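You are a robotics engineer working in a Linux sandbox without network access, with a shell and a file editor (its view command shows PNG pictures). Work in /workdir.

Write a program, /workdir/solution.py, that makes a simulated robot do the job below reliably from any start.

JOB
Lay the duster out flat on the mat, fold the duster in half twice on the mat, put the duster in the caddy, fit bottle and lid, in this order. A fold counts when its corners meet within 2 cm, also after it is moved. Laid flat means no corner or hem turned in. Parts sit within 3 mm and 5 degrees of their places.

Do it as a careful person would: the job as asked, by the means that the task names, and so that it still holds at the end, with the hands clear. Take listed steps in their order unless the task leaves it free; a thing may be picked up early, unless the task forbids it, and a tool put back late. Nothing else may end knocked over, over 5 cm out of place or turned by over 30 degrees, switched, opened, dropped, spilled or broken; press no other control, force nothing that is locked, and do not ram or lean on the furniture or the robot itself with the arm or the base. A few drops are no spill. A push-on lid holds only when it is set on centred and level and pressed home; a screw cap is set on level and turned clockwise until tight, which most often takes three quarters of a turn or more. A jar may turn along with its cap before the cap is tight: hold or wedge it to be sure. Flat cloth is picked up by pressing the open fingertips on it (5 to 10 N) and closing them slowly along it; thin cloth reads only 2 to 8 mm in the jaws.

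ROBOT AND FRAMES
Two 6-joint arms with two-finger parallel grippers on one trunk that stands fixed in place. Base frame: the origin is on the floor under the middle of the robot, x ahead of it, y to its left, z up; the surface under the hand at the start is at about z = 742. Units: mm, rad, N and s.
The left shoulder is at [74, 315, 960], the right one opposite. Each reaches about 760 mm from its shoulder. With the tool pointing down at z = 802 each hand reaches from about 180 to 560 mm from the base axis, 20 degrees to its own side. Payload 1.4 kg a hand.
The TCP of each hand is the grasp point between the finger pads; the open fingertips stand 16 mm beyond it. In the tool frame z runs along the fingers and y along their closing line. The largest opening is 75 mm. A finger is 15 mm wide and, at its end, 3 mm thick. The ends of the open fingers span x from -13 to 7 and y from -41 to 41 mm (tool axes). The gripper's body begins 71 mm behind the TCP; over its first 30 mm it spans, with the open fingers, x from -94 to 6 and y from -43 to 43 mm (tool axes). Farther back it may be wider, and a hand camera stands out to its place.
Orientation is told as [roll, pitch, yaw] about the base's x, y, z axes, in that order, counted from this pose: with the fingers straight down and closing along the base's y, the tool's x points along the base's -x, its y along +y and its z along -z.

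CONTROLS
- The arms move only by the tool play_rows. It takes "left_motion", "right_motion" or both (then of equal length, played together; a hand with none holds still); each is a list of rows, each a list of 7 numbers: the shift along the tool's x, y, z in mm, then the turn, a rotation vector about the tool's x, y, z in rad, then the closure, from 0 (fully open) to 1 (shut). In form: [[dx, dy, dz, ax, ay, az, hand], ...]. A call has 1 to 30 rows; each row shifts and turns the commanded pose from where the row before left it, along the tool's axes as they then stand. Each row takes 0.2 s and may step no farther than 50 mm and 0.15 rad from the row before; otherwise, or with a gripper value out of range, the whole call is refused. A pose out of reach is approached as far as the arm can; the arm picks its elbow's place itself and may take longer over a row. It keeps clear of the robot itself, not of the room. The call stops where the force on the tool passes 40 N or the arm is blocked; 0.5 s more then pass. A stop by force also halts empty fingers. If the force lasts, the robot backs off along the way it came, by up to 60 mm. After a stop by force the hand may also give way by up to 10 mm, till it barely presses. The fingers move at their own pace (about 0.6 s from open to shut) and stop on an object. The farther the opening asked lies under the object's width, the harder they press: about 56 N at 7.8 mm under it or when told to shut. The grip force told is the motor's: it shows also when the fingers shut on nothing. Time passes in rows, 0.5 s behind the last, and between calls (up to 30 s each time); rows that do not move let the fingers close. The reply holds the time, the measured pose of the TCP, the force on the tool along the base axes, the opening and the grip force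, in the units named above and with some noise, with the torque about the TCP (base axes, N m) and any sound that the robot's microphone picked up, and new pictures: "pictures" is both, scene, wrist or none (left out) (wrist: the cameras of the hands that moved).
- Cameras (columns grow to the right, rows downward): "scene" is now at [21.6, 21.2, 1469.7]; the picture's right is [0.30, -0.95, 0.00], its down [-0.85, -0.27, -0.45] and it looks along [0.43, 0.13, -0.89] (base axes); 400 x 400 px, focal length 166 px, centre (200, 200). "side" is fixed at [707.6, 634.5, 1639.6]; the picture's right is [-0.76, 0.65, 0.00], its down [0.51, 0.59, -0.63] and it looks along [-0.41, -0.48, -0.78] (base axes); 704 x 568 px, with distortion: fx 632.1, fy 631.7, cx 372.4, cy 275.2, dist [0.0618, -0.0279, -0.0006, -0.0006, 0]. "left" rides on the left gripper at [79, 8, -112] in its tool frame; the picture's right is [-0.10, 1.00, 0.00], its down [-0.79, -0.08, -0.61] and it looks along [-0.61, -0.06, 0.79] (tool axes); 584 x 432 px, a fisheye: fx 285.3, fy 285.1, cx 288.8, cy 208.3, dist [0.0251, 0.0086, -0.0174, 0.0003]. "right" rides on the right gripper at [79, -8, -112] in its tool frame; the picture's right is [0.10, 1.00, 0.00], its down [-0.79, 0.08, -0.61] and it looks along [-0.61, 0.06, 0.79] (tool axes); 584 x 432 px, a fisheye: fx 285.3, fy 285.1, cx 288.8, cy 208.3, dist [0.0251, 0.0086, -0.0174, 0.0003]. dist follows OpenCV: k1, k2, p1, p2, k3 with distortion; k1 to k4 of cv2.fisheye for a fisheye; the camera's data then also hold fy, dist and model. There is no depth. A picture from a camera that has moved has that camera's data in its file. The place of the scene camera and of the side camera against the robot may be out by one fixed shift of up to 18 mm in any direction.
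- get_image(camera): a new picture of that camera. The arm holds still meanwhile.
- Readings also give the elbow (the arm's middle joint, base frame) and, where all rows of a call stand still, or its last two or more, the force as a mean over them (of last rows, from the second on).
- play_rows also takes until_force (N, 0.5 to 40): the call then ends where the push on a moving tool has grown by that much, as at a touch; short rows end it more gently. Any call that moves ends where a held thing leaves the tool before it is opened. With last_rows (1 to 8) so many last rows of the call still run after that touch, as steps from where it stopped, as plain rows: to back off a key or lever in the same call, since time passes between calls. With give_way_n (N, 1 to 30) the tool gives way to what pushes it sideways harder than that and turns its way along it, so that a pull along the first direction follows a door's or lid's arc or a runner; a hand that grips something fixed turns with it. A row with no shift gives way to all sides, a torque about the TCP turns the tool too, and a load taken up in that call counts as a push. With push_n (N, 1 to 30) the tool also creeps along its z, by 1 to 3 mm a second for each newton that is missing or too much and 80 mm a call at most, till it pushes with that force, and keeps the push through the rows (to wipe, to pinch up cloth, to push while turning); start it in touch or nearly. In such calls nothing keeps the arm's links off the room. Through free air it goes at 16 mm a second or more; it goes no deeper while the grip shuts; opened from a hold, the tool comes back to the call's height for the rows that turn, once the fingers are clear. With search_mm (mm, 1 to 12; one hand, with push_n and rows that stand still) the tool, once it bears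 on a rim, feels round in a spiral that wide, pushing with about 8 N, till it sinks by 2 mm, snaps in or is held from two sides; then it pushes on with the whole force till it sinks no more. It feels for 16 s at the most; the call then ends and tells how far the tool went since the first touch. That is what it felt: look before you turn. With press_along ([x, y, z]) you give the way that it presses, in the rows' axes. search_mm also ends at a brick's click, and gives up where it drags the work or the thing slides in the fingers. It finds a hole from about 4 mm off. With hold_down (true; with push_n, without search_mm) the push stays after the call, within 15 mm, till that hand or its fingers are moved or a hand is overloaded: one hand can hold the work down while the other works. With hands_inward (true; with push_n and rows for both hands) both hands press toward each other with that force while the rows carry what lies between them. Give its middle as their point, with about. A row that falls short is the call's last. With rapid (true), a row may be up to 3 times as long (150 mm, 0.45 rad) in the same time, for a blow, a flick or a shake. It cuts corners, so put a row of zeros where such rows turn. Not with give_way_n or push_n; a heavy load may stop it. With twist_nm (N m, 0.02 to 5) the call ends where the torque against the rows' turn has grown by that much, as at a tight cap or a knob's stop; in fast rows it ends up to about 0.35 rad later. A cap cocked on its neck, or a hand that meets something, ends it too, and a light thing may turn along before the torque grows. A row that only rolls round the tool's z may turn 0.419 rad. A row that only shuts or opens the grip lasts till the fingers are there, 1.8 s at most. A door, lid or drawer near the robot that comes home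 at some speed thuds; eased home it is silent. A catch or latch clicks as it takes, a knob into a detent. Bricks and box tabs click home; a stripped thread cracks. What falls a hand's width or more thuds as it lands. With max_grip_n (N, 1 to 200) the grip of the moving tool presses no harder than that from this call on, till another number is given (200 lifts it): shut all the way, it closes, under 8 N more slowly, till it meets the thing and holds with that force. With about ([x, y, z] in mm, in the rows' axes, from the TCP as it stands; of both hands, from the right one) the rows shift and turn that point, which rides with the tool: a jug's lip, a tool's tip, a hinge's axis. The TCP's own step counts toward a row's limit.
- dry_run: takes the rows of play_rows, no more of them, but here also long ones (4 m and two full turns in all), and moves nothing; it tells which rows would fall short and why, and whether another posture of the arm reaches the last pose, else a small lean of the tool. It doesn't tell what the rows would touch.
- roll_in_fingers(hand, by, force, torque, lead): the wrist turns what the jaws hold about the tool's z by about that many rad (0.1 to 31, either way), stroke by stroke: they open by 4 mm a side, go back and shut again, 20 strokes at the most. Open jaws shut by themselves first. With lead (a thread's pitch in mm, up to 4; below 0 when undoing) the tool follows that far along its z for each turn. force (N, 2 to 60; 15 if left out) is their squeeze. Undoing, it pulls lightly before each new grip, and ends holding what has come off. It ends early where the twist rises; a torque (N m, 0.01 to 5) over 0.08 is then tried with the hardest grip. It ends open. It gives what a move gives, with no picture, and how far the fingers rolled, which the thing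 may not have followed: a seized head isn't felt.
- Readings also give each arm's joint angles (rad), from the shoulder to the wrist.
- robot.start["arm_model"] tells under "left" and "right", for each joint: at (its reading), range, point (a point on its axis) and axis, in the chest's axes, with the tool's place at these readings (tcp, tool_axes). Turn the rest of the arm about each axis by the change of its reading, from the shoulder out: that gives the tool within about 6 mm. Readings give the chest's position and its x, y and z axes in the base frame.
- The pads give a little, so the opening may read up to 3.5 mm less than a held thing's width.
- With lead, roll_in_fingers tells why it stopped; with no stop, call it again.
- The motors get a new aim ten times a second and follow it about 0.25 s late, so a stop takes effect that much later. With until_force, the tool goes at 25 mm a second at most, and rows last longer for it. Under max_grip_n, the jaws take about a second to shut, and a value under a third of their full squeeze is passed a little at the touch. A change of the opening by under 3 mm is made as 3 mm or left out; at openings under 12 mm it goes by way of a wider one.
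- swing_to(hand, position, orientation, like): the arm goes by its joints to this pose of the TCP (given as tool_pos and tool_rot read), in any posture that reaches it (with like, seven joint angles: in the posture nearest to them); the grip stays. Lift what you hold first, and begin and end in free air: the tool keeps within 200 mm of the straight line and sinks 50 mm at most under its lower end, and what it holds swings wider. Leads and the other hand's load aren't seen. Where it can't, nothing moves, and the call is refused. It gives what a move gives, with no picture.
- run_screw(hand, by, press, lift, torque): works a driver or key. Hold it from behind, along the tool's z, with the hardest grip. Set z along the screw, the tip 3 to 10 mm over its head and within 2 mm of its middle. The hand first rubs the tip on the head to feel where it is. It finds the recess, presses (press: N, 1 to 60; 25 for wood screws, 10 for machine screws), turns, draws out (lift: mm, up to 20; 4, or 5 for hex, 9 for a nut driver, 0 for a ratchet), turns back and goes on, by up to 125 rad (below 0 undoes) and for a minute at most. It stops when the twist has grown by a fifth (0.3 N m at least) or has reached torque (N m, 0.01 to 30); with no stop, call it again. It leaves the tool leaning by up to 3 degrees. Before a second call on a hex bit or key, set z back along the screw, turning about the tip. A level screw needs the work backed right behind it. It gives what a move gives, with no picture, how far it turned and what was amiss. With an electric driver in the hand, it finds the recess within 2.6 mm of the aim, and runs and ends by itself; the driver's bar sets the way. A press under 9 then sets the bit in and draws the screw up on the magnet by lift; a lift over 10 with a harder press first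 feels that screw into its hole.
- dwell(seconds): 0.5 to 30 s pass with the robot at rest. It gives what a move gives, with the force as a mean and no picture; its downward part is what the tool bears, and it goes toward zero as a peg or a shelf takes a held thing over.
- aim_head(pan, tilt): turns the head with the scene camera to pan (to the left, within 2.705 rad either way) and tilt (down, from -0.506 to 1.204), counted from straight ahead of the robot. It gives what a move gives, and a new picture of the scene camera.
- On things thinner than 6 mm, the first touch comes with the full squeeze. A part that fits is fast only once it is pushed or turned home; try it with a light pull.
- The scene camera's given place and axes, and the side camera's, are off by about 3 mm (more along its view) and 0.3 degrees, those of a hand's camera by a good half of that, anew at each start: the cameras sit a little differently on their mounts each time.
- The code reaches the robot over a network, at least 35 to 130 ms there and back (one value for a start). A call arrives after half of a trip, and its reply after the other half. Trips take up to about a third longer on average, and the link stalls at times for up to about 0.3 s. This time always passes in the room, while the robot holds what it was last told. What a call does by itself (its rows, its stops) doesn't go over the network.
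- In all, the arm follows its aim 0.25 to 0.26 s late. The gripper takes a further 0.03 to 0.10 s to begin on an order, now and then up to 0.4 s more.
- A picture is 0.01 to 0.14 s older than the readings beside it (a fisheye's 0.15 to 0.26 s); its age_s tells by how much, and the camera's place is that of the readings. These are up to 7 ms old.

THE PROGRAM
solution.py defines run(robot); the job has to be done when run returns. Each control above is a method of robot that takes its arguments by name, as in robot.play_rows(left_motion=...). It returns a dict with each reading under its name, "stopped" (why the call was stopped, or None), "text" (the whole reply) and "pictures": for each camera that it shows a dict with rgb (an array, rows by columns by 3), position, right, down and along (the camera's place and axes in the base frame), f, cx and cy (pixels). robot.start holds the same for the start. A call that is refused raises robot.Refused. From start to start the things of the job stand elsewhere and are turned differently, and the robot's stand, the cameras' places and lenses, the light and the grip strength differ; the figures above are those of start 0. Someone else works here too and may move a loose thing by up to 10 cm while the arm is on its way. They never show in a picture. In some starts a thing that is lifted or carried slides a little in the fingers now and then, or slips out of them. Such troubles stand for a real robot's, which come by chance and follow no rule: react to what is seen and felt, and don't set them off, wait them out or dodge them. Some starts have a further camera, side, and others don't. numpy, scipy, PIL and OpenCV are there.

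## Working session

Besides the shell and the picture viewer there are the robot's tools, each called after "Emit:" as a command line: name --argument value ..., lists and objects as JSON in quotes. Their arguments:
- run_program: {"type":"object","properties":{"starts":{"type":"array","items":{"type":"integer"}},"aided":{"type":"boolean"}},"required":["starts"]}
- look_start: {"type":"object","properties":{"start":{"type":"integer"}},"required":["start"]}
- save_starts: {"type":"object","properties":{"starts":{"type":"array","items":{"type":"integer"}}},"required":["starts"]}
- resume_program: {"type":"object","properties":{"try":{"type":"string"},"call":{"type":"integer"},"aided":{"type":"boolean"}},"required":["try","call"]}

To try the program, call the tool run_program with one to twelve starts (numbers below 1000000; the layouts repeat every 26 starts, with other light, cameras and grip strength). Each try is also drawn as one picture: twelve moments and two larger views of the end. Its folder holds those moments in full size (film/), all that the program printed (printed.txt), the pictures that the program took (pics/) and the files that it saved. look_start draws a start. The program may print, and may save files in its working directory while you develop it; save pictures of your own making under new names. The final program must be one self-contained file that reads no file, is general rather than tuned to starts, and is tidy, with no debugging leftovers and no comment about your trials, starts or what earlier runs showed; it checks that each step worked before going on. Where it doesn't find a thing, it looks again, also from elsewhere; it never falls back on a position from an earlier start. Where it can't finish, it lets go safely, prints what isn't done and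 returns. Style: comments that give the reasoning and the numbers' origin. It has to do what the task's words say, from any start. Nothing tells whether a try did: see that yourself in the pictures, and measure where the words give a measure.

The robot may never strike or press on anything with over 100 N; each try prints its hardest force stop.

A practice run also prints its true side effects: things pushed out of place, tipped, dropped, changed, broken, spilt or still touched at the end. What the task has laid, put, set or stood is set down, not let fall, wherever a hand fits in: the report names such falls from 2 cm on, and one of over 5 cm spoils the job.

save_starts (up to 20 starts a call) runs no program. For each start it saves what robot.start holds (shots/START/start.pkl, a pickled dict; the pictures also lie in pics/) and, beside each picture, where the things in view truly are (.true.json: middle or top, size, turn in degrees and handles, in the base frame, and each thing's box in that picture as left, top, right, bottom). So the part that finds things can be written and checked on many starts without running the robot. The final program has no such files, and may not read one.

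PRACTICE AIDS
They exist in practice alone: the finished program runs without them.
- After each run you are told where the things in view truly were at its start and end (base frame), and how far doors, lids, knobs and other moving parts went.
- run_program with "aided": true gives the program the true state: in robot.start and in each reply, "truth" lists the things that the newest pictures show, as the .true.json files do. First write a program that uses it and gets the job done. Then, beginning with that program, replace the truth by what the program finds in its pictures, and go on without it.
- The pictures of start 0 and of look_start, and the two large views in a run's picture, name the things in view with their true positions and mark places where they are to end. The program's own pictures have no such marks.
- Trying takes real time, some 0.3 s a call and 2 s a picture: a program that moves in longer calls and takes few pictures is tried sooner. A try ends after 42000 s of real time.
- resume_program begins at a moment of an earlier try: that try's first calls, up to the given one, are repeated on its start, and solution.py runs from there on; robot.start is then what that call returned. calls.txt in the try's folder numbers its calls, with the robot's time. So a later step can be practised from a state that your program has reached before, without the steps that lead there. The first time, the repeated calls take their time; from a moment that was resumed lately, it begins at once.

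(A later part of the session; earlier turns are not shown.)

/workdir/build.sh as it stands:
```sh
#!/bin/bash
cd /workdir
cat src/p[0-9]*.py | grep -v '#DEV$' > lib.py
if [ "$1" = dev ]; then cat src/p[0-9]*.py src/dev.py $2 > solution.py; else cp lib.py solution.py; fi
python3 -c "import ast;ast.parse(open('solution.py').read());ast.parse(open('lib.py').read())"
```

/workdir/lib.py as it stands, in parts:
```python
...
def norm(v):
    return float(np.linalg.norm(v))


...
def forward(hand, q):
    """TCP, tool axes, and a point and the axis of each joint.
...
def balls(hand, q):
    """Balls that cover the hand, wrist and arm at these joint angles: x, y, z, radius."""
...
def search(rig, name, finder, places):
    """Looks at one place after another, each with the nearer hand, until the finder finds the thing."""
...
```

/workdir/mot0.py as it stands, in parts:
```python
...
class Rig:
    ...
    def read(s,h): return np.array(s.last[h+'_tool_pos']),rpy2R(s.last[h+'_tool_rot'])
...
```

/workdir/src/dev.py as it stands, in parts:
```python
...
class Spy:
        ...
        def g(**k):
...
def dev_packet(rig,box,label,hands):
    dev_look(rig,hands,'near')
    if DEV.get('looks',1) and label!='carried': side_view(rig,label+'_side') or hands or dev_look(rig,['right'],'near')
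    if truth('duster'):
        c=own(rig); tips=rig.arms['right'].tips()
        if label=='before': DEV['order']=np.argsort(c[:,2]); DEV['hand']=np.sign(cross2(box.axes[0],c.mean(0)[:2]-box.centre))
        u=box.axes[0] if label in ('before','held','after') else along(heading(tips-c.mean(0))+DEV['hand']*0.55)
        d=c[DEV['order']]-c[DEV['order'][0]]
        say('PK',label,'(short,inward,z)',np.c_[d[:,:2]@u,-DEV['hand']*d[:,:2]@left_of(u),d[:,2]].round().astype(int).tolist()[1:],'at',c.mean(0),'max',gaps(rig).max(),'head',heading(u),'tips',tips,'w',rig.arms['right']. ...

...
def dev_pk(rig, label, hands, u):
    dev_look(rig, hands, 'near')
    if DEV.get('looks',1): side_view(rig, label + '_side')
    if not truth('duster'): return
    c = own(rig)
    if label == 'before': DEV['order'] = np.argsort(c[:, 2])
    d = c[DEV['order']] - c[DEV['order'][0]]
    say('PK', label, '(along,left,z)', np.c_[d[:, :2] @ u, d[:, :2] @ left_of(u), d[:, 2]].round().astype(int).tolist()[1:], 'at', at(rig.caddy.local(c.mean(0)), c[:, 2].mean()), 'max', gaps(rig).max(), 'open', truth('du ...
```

```bash
cd /workdir; cat > f3.py <<'EOF'
import sys,glob,re,numpy as np
for d in sorted(glob.glob(f'runs/{sys.argv[1]}_start*')):
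    L=open(d+'/dev.txt').read().split('\n'); out=''; last=None
    for l in L:
        m=re.search(r'\] view \d+ (\S+).*(\[\[.*\]\]) (\S+)',l)
        if m: last=np.array(eval(m[2]),float); op=float(m[3])
        if '] ROUND' in l:
            C=last; sides=[int(np.linalg.norm(C[i]-C[(i+1)%4])) for i in range(4)]
            out+=('\n   %s open %.2f z %s sides %s diag %d '%(l.split(']')[0].split()[1],op,(C[:,2]-742).astype(int).tolist(),sides,np.linalg.norm(C[0]-C[2])-np.linalg.norm(C[1]-C[3]))) if op>0.93 else ' (%.2f) '%op
        m=re.search(r'PINCH (\w).*own (\d) (\S+)',l)
        if m: out+=' P%s'%(m[2] if float(m[3])<25 else '-')
        m=re.search(r'IRON \[(.*?)\] \[(.*?)\].*cost (\S+)',l)
        if m:
            ids=[int(np.linalg.norm(last[:,:2]-np.array([float(x) for x in g.split()]),axis=1).argmin()) for g in (m[1],m[2])]
            out+=' I%d%d%s'%(*ids,'x' if m[3]=='inf' else '')
        if '] drape' in l: out+=' DRAPE'
    print(d[-2:],re.sub(r'( P.| I..x?| \(....\) ){9,}',lambda m:' ... '+m[0][-30:],out))
EOF
python3 f3.py 047
```

```text
62  ... 0 P1 (0.70)  P3 P0 (0.88)  I03
   405s open 0.94 z [1, 7, 1, 1] sides [294, 287, 288, 287] diag 15  I32
   427s open 0.97 z [1, 4, 1, 1] sides [292, 295, 293, 289] diag 15  P2 P1 (0.92)  I21
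   490s open 0.99 z [1, 6, 1, 1] sides [295, 297, 291, 295] diag 12  P- P- DRAPE ... P0 (0.54)  P1 P3 (0.46)  P2 P0
63  ... 0 (0.82)  I10 (0.88)  I21x I32
   413s open 0.96 z [1, 1, 1, 15] sides [289, 270, 286, 293] diag 15  I03
   434s open 0.97 z [1, 1, 1, 16] sides [291, 281, 288, 290] diag 11  P1 P0 (0.92)  I10
   498s open 0.96 z [1, 1, 1, 16] sides [297, 289, 289, 276] diag 7  I03
   519s open 0.98 z [1, 1, 1, 18] sides [294, 288, 286, 289] diag 8  P- P- DRAPE ... P2 P- (0.41)  P0 P- (0.33)  P-
64  (0.24)  P3 P1 P0 (0.91)  I01
   198s open 0.97 z [2, 1, 1, 9] sides [297, 291, 285, 284] diag 14  I23
   217s open 1.00 z [2, 1, 1, 3] sides [297, 296, 293, 295] diag 4  P- P- DRAPE (0.48)  P0 P2 (0.90)  I23
   342s open 0.99 z [1, 1, 1, 1] sides [293, 289, 294, 296] diag -7  I12
   365s open 1.00 z [1, 1, 1, 1] sides [298, 298, 294, 296] diag 0  P- P- DRAPE ... (0.89)  I23x I12 (0.91)  P2 P1
65  ...  P0 P3 (0.82)  I32 (0.89)  I21
   408s open 0.94 z [1, 1, -1, 1] sides [293, 293, 282, 288] diag 21  I03
   429s open 0.98 z [1, 1, -1, 1] sides [296, 286, 292, 297] diag 5  I10
   451s open 1.00 z [1, 1, 1, 1] sides [294, 294, 294, 294] diag 2  P- P- DRAPE (0.50)  P3 P2 (0.90)  I10
   579s open 0.97 z [1, 1, 1, 1] sides [288, 295, 290, 294] diag 6  I32
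   600s open 0.99 z [1, 1, 1, 1] sides [286, 298, 297, 295] diag 5  P- P- DRAPE ... )  I23 (0.85)  I12 (0.88)  I30
   922s open 0.95 z [8, 11, 17, 1] sides [293, 269, 288, 293] diag 8  P0 P1
66  (0.21)  P1 P3 P2
   175s open 0.94 z [1, 10, 1, 1] sides [292, 292, 293, 258] diag -1  I32
   196s open 0.96 z [1, 10, 1, 1] sides [291, 293, 296, 270] diag -8  I03
   217s open 0.99 z [1, 9, 1, 1] sides [293, 288, 293, 294] diag -9  P- P- DRAPE ...  P1 P2 (0.86)  I12 (0.91)  I01
   895s open 0.95 z [14, 1, 1, 13] sides [289, 286, 268, 264] diag 33  I30
   917s open 0.98 z [16, 2, 1, 18] sides [289, 288, 280, 269] diag 7  I23
   940s open 0.98 z [16, 1, 1, 18] sides [286, 290, 282, 268] diag 12 
67  (0.23)  P- P1 P0 (0.88)  I01
   199s open 0.94 z [3, 1, 1, 1] sides [272, 255, 286, 297] diag 53  I12
   218s open 0.96 z [2, 1, 1, 1] sides [258, 277, 293, 296] diag 41  I23
   237s open 0.99 z [2, 1, 1, 1] sides [277, 288, 296, 296] diag 22  P- P- DRAPE (0.51)  P0 P1 (0.92)  I23
   364s open 0.97 z [3, 1, 3, 1] sides [286, 292, 290, 297] diag 4  P0 P1 (0.80)  I01
   435s open 0.95 z [1, 1, 5, 1] sides [273, 288, 295, 295] diag 15  I12
   456s open 0.97 z [2, 1, 4, 1] sides [276, 293, 296, 294] diag 7  P3 P2 (0.81)  I23 (0.87)  I12
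   548s open 0.94 z [1, -1, 5, 1] sides [293, 289, 274, 294] diag 3  I30x I01
   572s open 0.96 z [2, 1, 6, 1] sides [293, 275, 288, 295] diag 20  P0 P1 (0.90)  I01
   634s open 0.94 z [1, 2, 6, 1] sides [290, 265, 290, 294] diag 22  I12
   654s open 0.98 z [1, 1, 4, 1] sides [285, 295, 293, 289] diag 14  I30x P3 P2 P2 (0.88)  I23
   737s open 0.96 z [1, 1, 8, 1] sides [287, 293, 278, 288] diag 19  I30x I01
   757s open 0.99 z [2, 1, 7, 1] sides [295, 295, 279, 294] diag 11  P0 P1 (0.92)  I01
   820s open 0.94 z [1, 1, 8, 1] sides [294, 261, 286, 295] diag 27  I12
   841s open 0.99 z [1, 1, 10, 1] sides [290, 294, 290, 291] diag 10  P- P- DRAPE
68  ...  P1 P2 (0.89)  I12 (0.92)  I23
   289s open 0.99 z [11, 1, 5, 10] sides [291, 292, 284, 285] diag 15  I30
   310s open 0.99 z [4, 1, 5, 10] sides [295, 292, 288, 289] diag 14  P- P- DRAPE ... )  I03 (0.85)  I32 (0.88)  I10
   869s open 0.96 z [8, 11, 2, 1] sides [274, 277, 283, 293] diag 32  I21
   892s open 0.97 z [12, 11, 3, 1] sides [278, 280, 292, 291] diag 23  P- P- DRAPE
69  ... - P0 (0.59)  P2 P3 (0.93)  I23
   327s open 0.98 z [13, 18, 1, 1] sides [284, 281, 299, 289] diag 13  I12x I01
   349s open 0.99 z [5, 16, 1, 1] sides [291, 287, 298, 296] diag 11  P- P- DRAPE ... 1 (0.91)  I12 (0.92)  I30x I23
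   732s open 0.96 z [1, 7, 3, 20] sides [289, 292, 280, 275] diag 16  P0 P1
   780s open 0.95 z [1, 8, 3, 20] sides [291, 277, 276, 283] diag 19  I01
   803s open 0.98 z [1, 8, 3, 20] sides [297, 282, 276, 287] diag 20  I23
   824s open 0.99 z [1, 9, 3, 17] sides [293, 291, 287, 289] diag 9  P- P- DRAPE (0.48)  P- P- (0.46) 
70  (0.23)  P3 P0 (0.57)  P0 P1 (0.86)  I10
   200s open 0.96 z [1, 14, 1, 1] sides [285, 292, 288, 293] diag 17  I32
   220s open 0.97 z [1, 14, 1, 1] sides [286, 294, 294, 293] diag 20  P- P- DRAPE ...  P0 P1 (0.84)  I01 (0.87)  I30
   850s open 0.97 z [2, 1, 5, 14] sides [288, 293, 278, 290] diag 26  I23
   872s open 0.99 z [2, 1, 1, 15] sides [290, 295, 280, 289] diag 18  P0 P1 (0.89)  I01
   941s open 0.96 z [2, 1, 1, 15] sides [297, 276, 279, 289] diag 25  I12
71  ...  P- P1 (0.78)  I10 (0.89)  I21
72  ...  P- P3 (0.83)  I03 (0.93)  I10
   311s open 0.96 z [4, 13, 1, 1] sides [287, 289, 296, 278] diag 3  I21
   331s open 0.99 z [5, 13, 1, 1] sides [288, 291, 295, 288] diag 2  P- P- DRAPE P-
73  ...  P2 P3 (0.88)  I23 (0.89)  I30
   367s open 0.95 z [15, 1, 1, 3] sides [290, 275, 287, 284] diag 4  I12
   389s open 0.98 z [14, 1, 1, 2] sides [293, 291, 293, 278] diag -6  I01
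   409s open 0.98 z [12, 1, 1, 3] sides [294, 291, 292, 287] diag -8  P- P- DRAPE ...  P1 P0 (0.90)  I10 (0.93)  I21
   821s open 0.97 z [1, 19, 1, 1] sides [277, 291, 297, 291] diag 10  I03
   841s open 0.99 z [1, 19, 2, 1] sides [290, 289, 298, 293] diag 9  I32
   860s open 1.00 z [1, 18, 3, 1] sides [290, 292, 297, 294] diag 11  P- P- DRAPE
```

```bash
cd /workdir; for d in runs/03[0-9]_* runs/04[0-6]_* runs/047_start62; do if grep -q "PK " $d/dev.txt 2>/dev/null; then echo "== $d"; awk '/PK before/{f=1} f' $d/dev.txt | grep -E "PK (before|held|inside|after)|PINCH|VARIANT" | sed -E 's/\(short,inward,z\)//; s/\(along,left,z\)//; s/q 0.00 angle 0.00//; s/cost.*yaw/yaw/' | cut -c1-200 | head -7; fi; done
```

```text
== runs/033_start50
== runs/034_start50
== runs/036_start50
== runs/037_start50
== runs/038_start50
[4 385s] PK before  [[-1, -2, 3], [-1, 0, 5], [15, -5, 13]] at [336.2 -70.3 748.2] max 20.64 head 0.38 tips [ 431.6 -228.2 1042.2] w 0.00
[10 397s] PINCH right Spot [443.5  51.6 744. ]  own 0 153.61 bite 56 draw 28.00 yaw 111 pitch 0.10 shift [0. 0. 0.] err [-1.7 -0.7 -2.7] F [-4.3 -3.   7.9]
[14 400s] PK held  [[-3, -1, 2], [-2, 0, 4], [19, -10, 8]] at [342.7 -74.3 746.5] max 23.77 head 0.38 tips [400.4  37.8 758.7] w 8.80
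[31 418s] PK inside  [[-2, 1, 3], [11, 10, 4], [52, -15, 4]] at [ 368.2 -219.3  747.8] max 56.62 head -1.59 tips [ 442.3 -344.8  757.8] w 8.80
[36 425s] PK after  [[-3, 1, 3], [11, 10, 4], [51, -16, 5]] at [ 368.  -218.8  748. ] max 56.96 head -1.58 tips [ 507.8 -327.4  957.1] w 0.00
== runs/039_start50
[2 382s] PK before  [[-1, -2, 3], [-1, 0, 5], [15, -5, 13]] at [336.2 -70.3 748.2] max 20.64 head 0.38 tips [425.4   4.5 913.9] w 0.00
[8 392s] PINCH right Spot [443.5  51.6 744. ]  own 0 154.23 bite 56 draw 28.00 yaw 111 pitch 0.10 shift [0. 0. 0.] err [-1.1 -0.7 -2.7] F [-3.7 -2.6  7.9]
[12 396s] PK held  [[-2, -1, 2], [-1, -1, 4], [20, -8, 8]] at [344.2 -70.8 746.5] max 22.89 head 0.38 tips [399.7  43.6 763.6] w 3.50
[18 406s] PK inside  [[-11, -18, 26], [-20, 3, 24], [-27, 8, 51]] at [ 348.  -135.1  789.2] max 58.50 head -0.77 tips [ 441.2 -156.4  880.6] w 3.50
[25 412s] PK inside  [[19, -16, 17], [15, -14, 17], [35, -21, 28]] at [ 348.2 -258.3  760.5] max 49.84 head -1.28 tips [ 442.2 -342.2  760.9] w 3.50
[30 419s] PK after  [[20, -15, 18], [17, -13, 17], [38, -19, 28]] at [ 348.2 -257.8  760.8] max 50.65 head -1.35 tips [ 509.6 -326.8  959.6] w 0.00
== runs/040_start50
[2 382s] PK before  [[-1, -2, 3], [-1, 0, 5], [15, -5, 13]] at [336.2 -70.3 748.2] max 20.64 head 0.38 tips [425.4   4.5 913.9] w 0.00
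[8 392s] PINCH right Spot [443.5  51.6 744. ]  own 0 153.61 bite 46 draw 23.00 yaw 111 pitch 0.20 shift [0. 0. 0.] err [-1.6 -2.  -2.1] F [0.1 0.8 8.3]
[12 396s] PK held  [[-1, -1, 2], [1, 4, 4], [20, -8, 10]] at [339.5 -68.3 747. ] max 24.37 head 0.38 tips [409.8  41.2 759.9] w 3.10
[18 404s] PK inside  [[-11, 12, -4], [-33, 30, 13], [-39, 32, 33]] at [ 373.  -239.8  826.5] max 60.12 head -0.33 tips [ 439.5 -225.   945.8] w 3.10
[25 410s] PK inside  [[-40, 3, 0], [-67, 16, 3], [-65, 12, 18]] at [ 371.2 -262.3  750.2] max 69.25 head -1.41 tips [ 439.8 -341.8  759.7] w 3.10
[30 417s] PK after  [[-33, -1, 0], [-70, 4, 0], [-68, -1, 12]] at [ 370.2 -258.3  748. ] max 70.26 head -1.60 tips [ 508.2 -326.2  958.8] w 0.00
== runs/041_start50
[2 382s] PK before  [[-1, -2, 3], [-1, 0, 5], [15, -5, 13]] at [336.2 -70.3 748.2] max 20.64 head 0.38 tips [425.4   4.5 913.9] w 0.00
[8 392s] PINCH right Spot [443.5  51.6 744. ]  own 0 153.61 bite 56 draw 28.00 yaw 111 pitch 0.10 shift [0. 0. 0.] err [-0.3 -1.3 -2.7] F [-5.  -4.1  7.2]
[12 396s] PK held  [[-3, -1, 2], [-2, 0, 3], [20, -11, 7]] at [339.2 -71.6 746. ] max 25.51 head 0.38 tips [402.9  40.  757.2] w 8.80
[19 407s] PK inside  [[16, -24, 0], [19, -21, 2], [45, -39, 7]] at [342.5 -98.8 745.2] max 59.82 head -1.48 tips [ 411.2 -190.7  812.2] w 3.10
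[22 409s] PK inside  [[21, -23, 0], [22, -16, 3], [40, -33, 26]] at [ 361.5 -148.1  750.2] max 57.80 head -1.44 tips [ 436.4 -240.   819.5] w 3.10
[27 414s] PK inside  [[24, -21, 0], [25, -13, 2], [54, -28, 2]] at [ 356.  -228.8  748. ] max 60.96 head -1.50 tips [ 436.6 -341.4  756.8] w 3.10
[32 421s] PK after  [[24, -20, 0], [25, -12, 2], [55, -26, 1]] at [ 356.  -227.6  747.8] max 60.93 head -1.54 tips [ 526.2 -322.   965. ] w 0.00
== runs/042_start50
[2 382s] PK before  [[-1, -2, 3], [-1, 0, 5], [15, -5, 13]] at [336.2 -70.3 748.2] max 20.64 head 0.38 tips [425.4   4.5 913.9] w 0.00
[8 392s] PINCH right Spot [443.5  51.6 744. ]  own 0 153.61 bite 40 draw 20.00 yaw 111 pitch 0.20 shift [0. 0. 0.] err [-1.4 -2.3 -1.9] F [0.3 1.6 8. ]
[13 397s] PK held  [[-1, -2, 4], [-1, -1, 5], [47, -25, 4]] at [344.5 -72.3 746.2] max 54.24 head 0.38 tips [416.4  45.4 757. ] w 2.10
[22 413s] PK inside  [[-2, 0, 7], [-3, 1, 8], [50, -5, 35]] at [ 345.7 -224.3  757.5] max 61.03 head -1.46 tips [ 436.7 -341.6  760. ] w 2.10
[29 423s] PK after  [[-1, -1, 6], [-2, 0, 8], [51, -6, 36]] at [ 346.  -225.1  757.5] max 62.43 head -1.48 tips [ 526.5 -321.9  964.3] w 0.00
== runs/043_start50
[2 382s] PK before  [[-1, -2, 3], [-1, 0, 5], [15, -5, 13]] at [336.2 -70.3 748.2] max 20.64 head 0.38 tips [425.4   4.5 913.9] w 0.00
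[8 392s] PINCH right Spot [453.9  25.6 744. ]  own 0 142.44 bite 42 draw 21.00 yaw 111 pitch 0.10 shift [0. 0. 0.] err [ 0.8 -0.5 -2.4] F [-1.8 -1.   7. ]
[13 397s] PK held  [[-1, -2, 3], [0, 0, 5], [30, -20, 8]] at [328.2 -72.6 747. ] max 36.78 head 0.38 tips [419.6  13.1 750.7] w 1.80
[22 413s] PK inside  [[-1, -1, 5], [-3, 6, 9], [51, -15, 3]] at [ 370.  -215.6  749.2] max 58.91 head -1.65 tips [ 436.  -344.7  755. ] w 1.80
[29 422s] PK after  [[-1, -1, 5], [-3, 6, 9], [46, -23, 5]] at [ 370.7 -215.1  749.8] max 57.38 head -1.50 tips [ 526.1 -322.   963. ] w 0.00
== runs/044_start50
[2 382s] PK before  [[-1, -2, 3], [-1, 0, 5], [15, -5, 13]] at [336.2 -70.3 748.2] max 20.64 head 0.38 tips [425.4   4.5 913.9] w 0.00
[8 392s] PINCH right Spot [452.4  29.3 744. ]  own 0 143.13 bite 40 draw 20.00 yaw 111 pitch 0.10 shift [0. 0. 0.] err [-1.7 -0.5 -2.6] F [-4.7 -3.2  7.9]
[13 397s] PK held  [[-1, -2, 3], [-1, 0, 4], [29, -18, 9]] at [336.7 -72.1 747. ] max 35.86 head 0.38 tips [424.3  21.6 754.2] w 2.40
[20 414s] PK after  [[0, -2, 3], [-2, 3, 4], [39, -17, 5]] at [ 368.5 -220.3  748. ] max 45.63 head -1.57 tips [ 451.1 -337.8  862.7] w 25.50
[26 421s] PK after  [[0, -2, 3], [-2, 3, 4], [38, -17, 3]] at [ 368.5 -220.1  747.5] max 44.73 head -1.57 tips [ 379.8 -279.9  748.4] w 0.00
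[29 423s] PK after  [[0, -2, 4], [0, 5, 5], [22, -14, 5]] at [ 388.7 -206.6  748.5] max 29.07 head -1.57 tips [ 402.4 -251.   749.2] w 0.00
[32 425s] PK after  [[0, -1, 4], [0, 6, 5], [22, -14, 3]] at [ 387.2 -206.6  748. ] max 29.80 head -1.57 tips [ 397.  -255.4  823.8] w 0.00
== runs/045_start50
[2 382s] PK before  [[-2, -1, 3], [0, 1, 5], [7, -14, 13]] at [336.2 -70.3 748.2] max 20.64 open 0.27 tips [318.3 140.3 890.2] w 0.00
[7 389s] PINCH left Spot [414.5 116.2 744. ]  own 0 196.71 bite 52 draw -26.00 yaw -23 pitch -0.00 shift [0. 0. 0.] err [-0.5  1.2  2. ] F [ 2.1 -1.4  9. ]
[11 392s] PK held  [[-2, 0, 4], [2, 5, 4], [11, -6, 11]] at [334.7 -67.6 747.8] max 16.88 open 0.24 tips [397.2  80.1 757.3] w 2.40
== runs/046_start50
[61 379s] PK before  [[-7, -21, 1], [1, 1, 3], [0, -6, 9]] at [-120.5  392.4  746.2] head -1.01 max 23.62 open 0.27 top 762.00 tips [ 430.4 -228.2 1040.4] w 0.00
[66 387s] PINCH right Spot [429.2 -71.8 744. ]  own 3 199.57 bite 52 draw 26.00 yaw 32 pitch -0.00 shift [0. 0. 0.] err [-0.7  0.1 -0.7] F [-3.2 -1.6  7.4]
[70 391s] PK held  [[-1, -26, -1], [1, 1, 3], [11, -11, 7]] at [-118.3  387.4  746.2] head -1.01 max 26.72 open 0.24 top 778.00 tips [405.  -39.2 757.4] w 2.80
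== runs/047_start62
[271 592s] PK before  [[5, -14, 2], [9, 12, 2], [-3, 17, 10]] at [-142.2  382.5  746.5] max 33.23 open 0.27 top 766.00 tips [385.2  42.9 944.7] w 0.00
[275 599s] PK before  [[-14, 5, 2], [12, 9, 2], [17, -3, 10]] at [306.  137.3 746.5] max 33.23 head -0.14 tips [ 500.1 -308.4 1049.8] w 0.00
[281 611s] PINCH right Spot [437.8  49.9 744. ]  own 3 147.41 bite 70 draw 35.00 yaw 82 pitch 0.10 shift [0. 0. 0.] err [ 1.3 -1.3  1.9] F [6.5 8.  9.6]
[285 615s] PK held  [[-11, 8, 1], [12, 9, 2], [25, -1, 9]] at [290.8 131.8 746. ] max 38.07 head -0.14 tips [382.2  53.7 754.4] w 3.80
[289 627s] PK inside  [[1, 5, 0], [19, 8, -7], [34, -5, -1]] at [ 508.3 -167.9  753. ] max 34.80 head -1.54 tips [ 447.5 -275.2  761.9] w 3.80
[294 635s] PK after  [[0, -5, 0], [19, -7, -7], [33, 8, 0]] at [ 63.2  79.9 753.2] max 35.47 open 0.25 top 780.00 tips [ 493.6 -236.2  965.8] w 0.00
[301 647s] PINCH right Spot [ 444.3 -231.7  744. ]  own 3 82.59 bite 44 draw 0.00 yaw 10 pitch 0.00 shift [0. 0. 0.] err [ 0.  -1.7  5.6] F [-0.1 -0.2  9.4]
```

```bash
cd /workdir; sed -n '/^\[147 /,/^\[160 /p' runs/047_start68/dev.txt | cut -c1-170 | grep -v view | head -30; head -c 600 runs/047_start68/calls.txt; grep -nE "^ *(31[6-9]|5[2-4])\b" runs/047_start65/calls.txt | cut -c1-400; sed -n '/^\[5[0-3] /p;/^\[31[7-9] /p' runs/047_start65/dev.txt | cut -c1-200;  sed -n '/^\[20[0-4] /p' runs/047_start69/dev.txt | cut -c1-200; grep -h STOPPED runs/047_*/dev.txt | cut -c1-200 | grep -v "left the tool"; grep -h FAILED runs/047_*/dev.txt | sed 's/^[^]]*] //' | cut -c1-70 | sort | uniq -c
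```

```text
[147 350s]   tips right [ 558.  -136.2  756.7] w 2.20
[149 354s] SHORT ['row 3 (row 3: the arm would meet the other arm; short by 8.0 mm and 0.035 rad)'] gap 2.13 [[1.04, 1.073, 1.06, 1.085, 1.804, 0.788], [0.171, 1.335, 0.5
[149 354s] FAILED left hand out of reach, approached as far as the arm can
[150 355s] SHORT ['row 2 (row 2: the arm would meet the other arm; short by 13.0 mm and 0.017 rad)'] gap 2.34 [[1.041, 1.07, 1.063, 1.081, 1.805, 0.788], [0.181, 1.322, 0
[150 355s] FAILED retreat right hand out of reach, approached as far as the arm can
[151 356s] SHORT ['row 2 (row 2: the arm would meet the other arm; short by 29.0 mm and 0.122 rad)'] gap -0.41 [[1.042, 1.072, 1.06, 1.082, 1.805, 0.789], [0.184, 1.333, 
[151 356s] FAILED retreat right hand out of reach, approached as far as the arm can
[153 359s] SHORT ['row 1 (row 1: the arm would meet the other arm; short by 30.0 mm and 0.017 rad)'] gap 2.70 [[1.043, 1.054, 1.072, 1.078, 1.824, 0.792], [0.174, 1.305, 
[153 359s] FAILED retreat left hand out of reach, approached as far as the arm can
[155 361s] SHORT ['row 1 (row 1: the arm would meet the other arm; short by 6.0 mm and 0.0 rad)'] gap -3.93 [[1.058, 1.026, 1.027, 1.11, 1.82, 0.807], [0.147, 1.236, 0.63
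[155 361s] FAILED retreat left hand out of reach, approached as far as the arm can
[157 370s] INSTEP left [-0.3 -1.9 -0.4]
[159 372s] INSTEP right [-4.9  8.3 -9.6]
[162 373s] ROUND 7 spread 0.50 true 0.51 top 759.00 gaps [  8.3 294.8  22.6 283.8 299.3 279.6] unseen 0 [0.99, 0.6, 0.57, 0.49]
[162 373s] flat? lack [ -3.6 161.7   0.9 153. ] bulge [3.6 4.7 5.8 3.3] out -16.47 yaw -0.28
[162 373s] flat? lack [ -3.6 161.7   0.9 153. ] bulge [3.6 4.7 5.8 3.3] out -16.47 yaw -0.28
[162 373s] pair 0.56 0.16
[169 386s] PINCH left Corner [286.2 -73.6 752.6] q 0.99 angle 1.59 own 1 145.63 bite 42 draw 21.00 cost 0.00 yaw -15 pitch -0.00 shift [-0.2 -0.6  0. ] err [-0.4 -0.3  3.
[169 386s] PINCH right Corner [ 567.2 -150.3  759. ] q 0.49 angle 1.45 own 3 132.64 bite 42 draw 18.91 cost 1.91 yaw 21 pitch 0.30 shift [ 2.4 -3.4  0. ] err [-4.2  1.9  
[171 390s] lifted [2.2, 0.0]
[177 404s] PINCH right Corner [ 567.2 -150.3  759. ] q 0.49 angle 1.45 own 3 122.21 bite 46 draw -21.84 cost 0.80 yaw -83 pitch -0.00 shift [-12.5  -0.1   0. ] err [-0.3 
[179 407s] lifted [1.9]
[183 417s] lay way -1 start 225.00 end -144.11 twist -1.10 width 217.81 overhang [46.  41.8] cost 1.37
[191 440s] ROUND 8 spread 0.45 true 0.46 top 783.00 gaps [ 41.1 291.   68.5 227.3 295.  225.7] unseen 0 [1.0, 0.72, 0.52, 0.3]
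[191 440s] flat? lack [214.6   7.8 152.8   2.3] bulge [ 1.9  4.1  4.4 35.1] out -42.09 yaw 0.01
[191 440s] flat? lack [214.6   7.8 152.8   2.3] bulge [ 1.9  4.1  4.4 35.1] out -42.09 yaw 0.01
[197 453s] PINCH right Corner [472.  126.  746.1] q 1.00 angle 1.54 own 1 2.53 bite 42 draw 21.00 cost 0.40 yaw 86 pitch 0.50 shift [0.  0.1 0. ] err [-1.  -0.3  4.2] F [
[199 457s] lifted [1.9]
[206 482s] second 0.22 [(0.03, 269), (0.24, 269), (0.01, 166), (0.06, 248), (0.01, 190)]
[212 492s] PINCH left Corner [372.6  81.1 744. ] q 0.11 angle 1.83 own 3 41.76 bite 42 draw -21.00 cost 0.60 yaw -52 pitch -0.00 shift [ 2.4 -1.3  0. ] err [-1.1 -0.7  2.
1 2.5 s play_rows
2 3.8 s aim_head
3 10.9 s play_rows
4 11.1 s get_image
5 11.3 s get_image
6 16.6 s play_rows
7 16.8 s get_image
8 17.0 s get_image
9 19.8 s play_rows
10 24.3 s play_rows
11 24.5 s get_image
12 29.0 s play_rows
13 29.1 s get_image
14 31.9 s play_rows
15 36.8 s play_rows
16 37.0 s get_image
17 45.6 s play_rows
18 45.7 s get_image
19 46.0 s get_image
20 51.4 s play_rows
21 55.7 s play_rows
22 55.8 s get_image
23 57.9 s play_rows
24 58.9 s play_rows
25 60.0 s play_rows
26 61.3 s play_rows
27 63.6 s play_rows
28 65.7 s play_rows
29 69.4 s play_rows
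30 73.3 s play_rows
31 76.8 s pl52:52 117.7 s play_rows
53:53 119.6 s play_rows
54:54 121.9 s play_rows
316:316 691.7 s get_image
317:317 691.9 s get_image
318:318 693.6 s play_rows
319:319 695.0 s play_rows
[53 120s] SHORT ["row 1 (row 1: the arm can't take that pose from this posture; short by 0.0 mm and 0.087 rad)"] gap 97.71 [[0.245, 1.216, 0.86, 0.884, 1.203, 1.024], [0.348, 1.039, 1.111, 0.684, 1.39
[53 120s] FAILED left hand out of reach, approached as far as the arm can
[317 692s] view 63 laid_side   [[350, 117, 745], [354, 116, 769], [358, 109, 767], [350, 115, 743]] 0.27
[317 692s] AT laid moving [2, 1] [[276, 2, 25], [281, -3, 27]] static [[285, -1, 1], [285, -3, 3]] A [[267, 124, 23]] B [[264, 21, 18]] w 2.30 3.00 F ([-2.0, -1.0, 3.0], [1.0, -1.0, 4.0])
[318 694s] SHORT ["row 1 (row 1: the arm can't take that pose from this posture; short by 0.0 mm and 0.07 rad)"] gap 4.64 [[0.818, 0.403, 2.672, -0.759, 1.728, -0.959], [0.805, 0.452, 2.611, -0.696, 1
[318 694s] FAILED right hand out of reach, approached as far as the arm can
[201 437s] view 47 near left 0 [0. 0. 0. 0. 0. 0.] [[324, 157, 777], [331, 156, 760], [316, 161, 743], [327, 153, 760]] 0.25
[201 437s]   tips left [324.4 126.8 759.2] w 2.40
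[202 437s] view 48 laid_side   [[324, 157, 777], [331, 156, 760], [316, 161, 743], [327, 153, 760]] 0.25
[202 437s] AT laid moving [0, 3] [[291, 3, 35], [287, 6, 18]] static [[284, 2, 18], [300, 0, 1]] A [[284, 130, 20]] B [[279, 27, 17]] w 2.70 2.40 F ([1.0, 1.0, 4.0], [-1.0, -0.0, -5.0])
[203 439s] SHORT ["row 1 (row 1: the arm can't take that pose from this posture; short by 0.0 mm and 0.087 rad)"] gap 2.13 [[0.864, 0.363, 2.551, -0.241, 1.918, -1.056], [0.86, 0.6, 2.633, -0.997, 1.1
[203 439s] FAILED right hand out of reach, approached as far as the arm can
      4 FAILED left hand out of reach, approached as far as the arm can
      4 FAILED retreat left hand out of reach, approached as far as the arm ca
      6 FAILED retreat right hand out of reach, approached as far as the arm c
      5 FAILED right hand out of reach, approached as far as the arm can
      1 FAILED the duster is no longer where it was
      5 FAILED the first fold is not neat
```

```bash
cd /workdir; ./build.sh >/dev/null 2>&1; cat > t80.py <<'EOF'
from lib import *
import re,glob
names=['h%d'%i for i in range(12)]+['last','last2','wrist','f1','f2','f3','elbow','upper','shoulder']
for f in sorted(glob.glob('runs/0[1-4]*/dev.txt')):
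    for l in open(f):
        m=re.search(r'SHORT.*other arm; short by (\S+) mm and (\S+) rad.*gap (\S+) (\[\[.*\]\])',l)
        if m:
            q=eval(m[4]); a,b=balls('left',np.array(q[0])),balls('right',np.array(q[1]))
            D=np.linalg.norm(a[:,None,:3]-b[:,:3],axis=2)-a[:,None,3]-b[:,3]
            idx=np.dstack(np.unravel_index(np.argsort(D.ravel())[:3],D.shape))[0]
            print(f[5:16],m[1],m[3],[(names[i],names[j],int(D[i,j])) for i,j in idx],forward('left',np.array(q[0]))[0].round(),forward('right',np.array(q[1]))[0].round())
EOF
python3 t80.py; cat src/p04_looking.py | sed -n 1,125p
```

```text
014_start42 4.0 5.24 [('wrist', 'f3', -8), ('last2', 'f2', -7), ('wrist', 'f2', -3)] [ 298. -107.  821.] [ 555. -119.  822.]
014_start42 28.0 7.07 [('wrist', 'f3', -9), ('last2', 'f2', -4), ('wrist', 'f2', -4)] [ 296. -105.  824.] [ 548. -126.  828.]
014_start46 9.0 10.67 [('elbow', 'wrist', -5), ('f3', 'wrist', 6), ('f3', 'last2', 15)] [486. 208. 824.] [253. 156. 821.]
014_start46 31.0 6.98 [('elbow', 'wrist', -8), ('f3', 'wrist', 6), ('elbow', 'last2', 12)] [492. 210. 846.] [250. 158. 829.]
014_start46 28.0 7.15 [('elbow', 'wrist', -8), ('f3', 'wrist', 8), ('elbow', 'last2', 14)] [490. 213. 882.] [250. 156. 833.]
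014_start46 31.0 5.25 [('elbow', 'wrist', -10), ('f3', 'wrist', 6), ('elbow', 'last2', 8)] [490. 213. 882.] [250. 156. 839.]
014_start46 35.0 5.09 [('elbow', 'wrist', -10), ('f3', 'wrist', 7), ('elbow', 'last2', 8)] [491. 213. 883.] [250. 156. 839.]
014_start49 8.0 5.65 [('f3', 'wrist', 2), ('f3', 'last2', 3), ('f2', 'last2', 3)] [538. 156. 828.] [294. 122. 828.]
014_start49 15.0 5.22 [('f3', 'wrist', 1), ('f3', 'last2', 2), ('f2', 'last2', 4)] [540. 155. 834.] [294. 122. 830.]
014_start49 14.0 1.96 [('f3', 'wrist', -1), ('f3', 'last2', 0), ('f2', 'last2', 5)] [542. 152. 854.] [295. 123. 836.]
014_start49 13.0 3.54 [('f3', 'wrist', -1), ('f3', 'last2', 1), ('f2', 'last2', 6)] [541. 153. 855.] [294. 122. 836.]
015_start56 9.0 11.79 [('elbow', 'last2', 19), ('elbow', 'wrist', 21), ('f3', 'last2', 28)] [539. 150. 792.] [260. 165. 782.]
015_start56 36.0 14.97 [('elbow', 'last2', 22), ('elbow', 'wrist', 23), ('f3', 'last2', 36)] [545. 150. 822.] [260. 165. 782.]
015_start56 8.0 3.86 [('elbow', 'last2', 11), ('elbow', 'wrist', 24), ('f3', 'last2', 26)] [544. 156. 848.] [266. 160. 802.]
015_start56 18.0 3.57 [('elbow', 'last2', 10), ('elbow', 'wrist', 24), ('f3', 'last2', 25)] [540. 157. 849.] [266. 158. 804.]
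015_start56 18.0 3.59 [('elbow', 'last2', 10), ('elbow', 'wrist', 24), ('f3', 'last2', 26)] [539. 158. 849.] [266. 158. 804.]
015_start58 9.0 0.23 [('elbow', 'last2', 12), ('elbow', 'wrist', 16), ('f3', 'last2', 16)] [529. 200. 765.] [293. 105. 773.]
015_start58 32.0 -2.71 [('elbow', 'last2', 9), ('f3', 'last2', 15), ('elbow', 'wrist', 19)] [521. 207. 770.] [294. 111. 776.]
015_start58 24.0 2.66 [('elbow', 'last2', 14), ('f3', 'last2', 22), ('elbow', 'wrist', 25)] [498. 221. 782.] [291. 109. 778.]
015_start58 16.0 4.15 [('elbow', 'last2', 15), ('f3', 'last2', 22), ('elbow', 'wrist', 26)] [488. 225. 786.] [291. 110. 782.]
015_start58 27.0 2.76 [('elbow', 'last2', 14), ('f3', 'last2', 22), ('elbow', 'wrist', 26)] [487. 225. 786.] [291. 110. 781.]
030_start50 9.0 -20.85 [('f3', 'wrist', -3), ('elbow', 'wrist', -2), ('f3', 'last2', 12)] [546. 140. 767.] [300.  89. 779.]
047_start65 7.0 -2.76 [('last2', 'f3', 11), ('last2', 'elbow', 13), ('last2', 'f2', 40)] [329. -63. 837.] [563. -90. 771.]
047_start65 7.0 -2.56 [('last2', 'f3', 11), ('last2', 'elbow', 13), ('last2', 'f2', 40)] [331. -62. 838.] [561. -84. 777.]
047_start65 3.0 -2.31 [('last2', 'f3', 11), ('last2', 'elbow', 13), ('last2', 'f2', 41)] [331. -63. 838.] [550. -82. 769.]
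047_start68 8.0 2.13 [('last2', 'elbow', 18), ('last2', 'f3', 18), ('wrist', 'elbow', 18)] [291. -77. 766.] [ 550. -146.  767.]
047_start68 13.0 2.34 [('wrist', 'elbow', 16), ('last2', 'f3', 16), ('last2', 'elbow', 18)] [291. -78. 767.] [ 551. -137.  768.]
047_start68 29.0 -0.41 [('wrist', 'elbow', 14), ('last2', 'f3', 14), ('last2', 'elbow', 15)] [290. -78. 767.] [ 552. -135.  768.]
047_start68 30.0 2.70 [('last2', 'f3', 17), ('last2', 'elbow', 18), ('wrist', 'elbow', 19)] [293. -77. 772.] [ 544. -141.  771.]
047_start68 6.0 -3.93 [('last2', 'elbow', 11), ('last2', 'f3', 15), ('wrist', 'elbow', 21)] [292. -91. 794.] [ 543. -153.  805.]
047_start68 3.0 4.81 [('wrist', 'elbow', 16), ('last2', 'f3', 17), ('last2', 'elbow', 19)] [291. -75. 766.] [ 548. -148.  764.]
047_start68 7.0 0.70 [('wrist', 'elbow', 11), ('last2', 'f3', 13), ('last2', 'elbow', 14)] [291. -76. 767.] [ 547. -135.  766.]
047_start68 10.0 0.24 [('wrist', 'elbow', 11), ('last2', 'f3', 12), ('last2', 'elbow', 15)] [291. -77. 767.] [ 547. -131.  765.]
047_start68 30.0 3.19 [('wrist', 'elbow', 14), ('last2', 'f3', 14), ('last2', 'elbow', 17)] [293. -73. 771.] [ 542. -136.  766.]
047_start68 14.0 2.02 [('last2', 'elbow', 16), ('last2', 'f3', 17), ('wrist', 'elbow', 20)] [292. -84. 787.] [ 537. -151.  795.]
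047_start71 3.0 -14.98 [('last2', 'last2', -5), ('h6', 'h5', 37), ('last2', 'last', 43)] [262.  85. 762.] [ 254. -159.  764.]
047_start73 26.0 4.60 [('elbow', 'last2', 13), ('f3', 'last2', 23), ('upper', 'last2', 33)] [522. 295. 764.] [247. 265. 772.]


# ----------------------------------------------------------------------------
# Looking
# ----------------------------------------------------------------------------

def scene_view(rig, target):
    """A picture from the head, turned to the target."""
    pan = np.clip(heading(target), -2.7, 2.7)
    tilt = np.clip(np.arctan2(1470 - MAT_Z, norm(target[:2]) - 20), 0, 1.2)   # the head is at z = 1470
    return View(rig.take(rig.robot.aim_head(pan=float(pan), tilt=float(tilt)))["pictures"]["scene"])


def find_mat(view):
    """The mat in a picture from the head, or None."""
    for part in blobs(view.blue(), 300):
        points = view.on_plane(np.argwhere(part)[:, ::-1], MAT_Z)[:, :2]
        centre, size, angle = cv2.minAreaRect(points.astype(np.float32))
        if np.abs(np.array(size) / (2 * MAT_HALF) - 1).max() > 0.15:
            continue
        border = view.on_plane(mat_border(view), MAT_Z)
        first = np.r_[centre, wrap(np.radians(angle), np.pi / 2)]
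        border = border[np.abs(Square(first[:2], first[2], MAT_HALF).outside(border)) < 25]
        if len(border) > 60:
            fit = least_squares(lambda x: Square(x[:2], x[2], MAT_HALF).outside(border), first,
                                loss="soft_l1", f_scale=3, x_scale=[1, 1, 0.005]).x
            return Square(fit[:2], fit[2], MAT_HALF)
    return None


def viewpoint(rig, hand, points, distance, unlike=(), divide=None):
    """A pose from which the hand's camera sees these points steeply and past its shut fingers.

    With `divide`, the arm keeps to its own side of that y, for the other's sake."""
    offset, mount = hand_camera(hand)
    points, now = np.reshape(points, (-1, 3)), rig.angles(hand)
    centre, best = points.mean(0), (np.inf, None)
    home, rng = bearing(hand, centre), rig.chance
    for _ in range(5000):
        rot = turn(rng.uniform(-0.2, 1.0) * at(along(home - np.pi / 2), 0)) @ \
            facing(home + rng.uniform(-2.0, 2.0), rng.uniform(-0.7, 0.3))
        sight = rot @ mount @ unit([rng.uniform(-0.6, 0.6), rng.uniform(-0.5, -0.1), 1])
        eye = centre - sight * distance * rng.uniform(0.85, 1.2)
        p = eye - rot @ offset
        if sight[2] > -0.7 or not reaches(hand, p, rot):
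            continue
        c = (points - eye) @ rot @ mount
        radius = np.hypot(c[:, 0], c[:, 1]) + 1e-9
        uv = (289, 208) + 285 * c[:, :2] * (np.arctan2(radius, c[:, 2]) / radius)[:, None]
        seen = (uv[:, 1] > 12) & (np.hypot(*(uv - (289, 208)).T) < 275) & ~behind_gripper(uv, 0)
        q = inverse(hand, p, rot)[0]
        cost = 8 * (1 - seen.mean()) + 3 * (1 + sight[2]) + abs(norm(eye - centre) / distance - 1)
        cost += 0.1 * np.abs(q - now).max() + sum(max(0.0, 1.5 - norm(eye - v.p) / 100) for v in unlike)
        if cost >= best[0]:
            continue
        shape = balls(hand, q)
        if divide is None:
            apart = gap(shape, balls(OTHER[hand], rig.angles(OTHER[hand])))
        else:
            apart = 2 * (SIDE[hand] * (shape[:, 1] - divide) - shape[:, 3]).min()
        if apart > 30 and rig.room_gap(hand, q) > 20:
            best = cost, (p, rot)
    if best[1] is None:
        raise Failed("the %s hand finds no place to look from" % hand)
    return best[1]


def park(rig, hands, still=0):
    goals = {hand: rest_stance(hand) for hand in hands
             if norm(rig.arms[hand].goal[0] - rest_stance(hand).pose(hand)[0]) > 1}
    if goals:
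        rig.swing(goals, still)


def look_at(rig, hands, points, distance, unlike=()):
    """Moves these empty hands to good viewpoints and takes a picture with each."""
    divide = float(np.clip(np.mean(points, axis=0)[1], -20, 80)) if len(hands) == 2 else None
    poses = {hand: viewpoint(rig, hand, points, distance, unlike, divide) for hand in hands}
    for hand in hands:
        rig.arms[hand].closure = 1.0
    rig.swing(poses, still=3)
    return [rig.look(hand) for hand in hands]


def spread_over(square, z, count=5):
    grid = np.linspace(-1, 1, count)
    return np.array([at(square.place(square.half * np.array([a, b])), z) for a in grid for b in grid])


def leaflet_boxes(mat, foot):
    """The leaflet stands 50 mm or more behind the job's things; it is 265 mm high and leans back by 30 degrees."""
    return {"leaflet up to %d" % top: (Square(mat.place((foot + behind + 500, 0)), mat.yaw, 500), top)
            for behind, top in ((40, 780.0), (64, 830.0), (92, 1010.0))}


def calibrate(rig):
    """Finds the mat, then lets each hand see it from several sides until its pictures hold no surprise."""
    park(rig, SIDE, still=1)
    for target in ((430, 50), (430, 300), (430, -250), (700, 0)):
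        rig.mat = find_mat(scene_view(rig, np.array(target, float)))
        if rig.mat is not None:
            break
    else:
        raise Failed("the mat was not found")
    # Until the things are found, the hands keep above the tallest of them, the bottle.
    rig.room = {"things": (Square(rig.mat.centre, 0, 2000), 846.0), **leaflet_boxes(rig.mat, MAT_HALF)}
    seen, agreed = [], dict.fromkeys(SIDE, 0)
    for _ in range(6):
        seen = seen[-4:] + look_at(rig, SIDE, spread_over(rig.mat, MAT_Z), 430, unlike=seen)
        for hand, view in zip(SIDE, seen[-2:]):
            if view.support < 100 or (agreed[hand] and norm(view.surprise[:3]) > 16):
                rig.arms[hand].calibration, agreed[hand] = Calibration(hand), 0
            else:
                agreed[hand] += 1
        if min(agreed.values()) >= 2:
            break
    else:
        raise Failed("the hands do not see the mat's edges")
    # The head's camera may be out by 18 mm. That now shows as a shift of both arms'
    # bases; moving the mat instead keeps the sums about reach right.
    shift = np.mean([arm.calibration.mean[24:26] for arm in rig.arms.values()], axis=0)
    rig.mat.centre -= shift
    for arm in rig.arms.values():
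        arm.calibration.mean[24:26] -= shift
        arm.goal = arm.pose()
```

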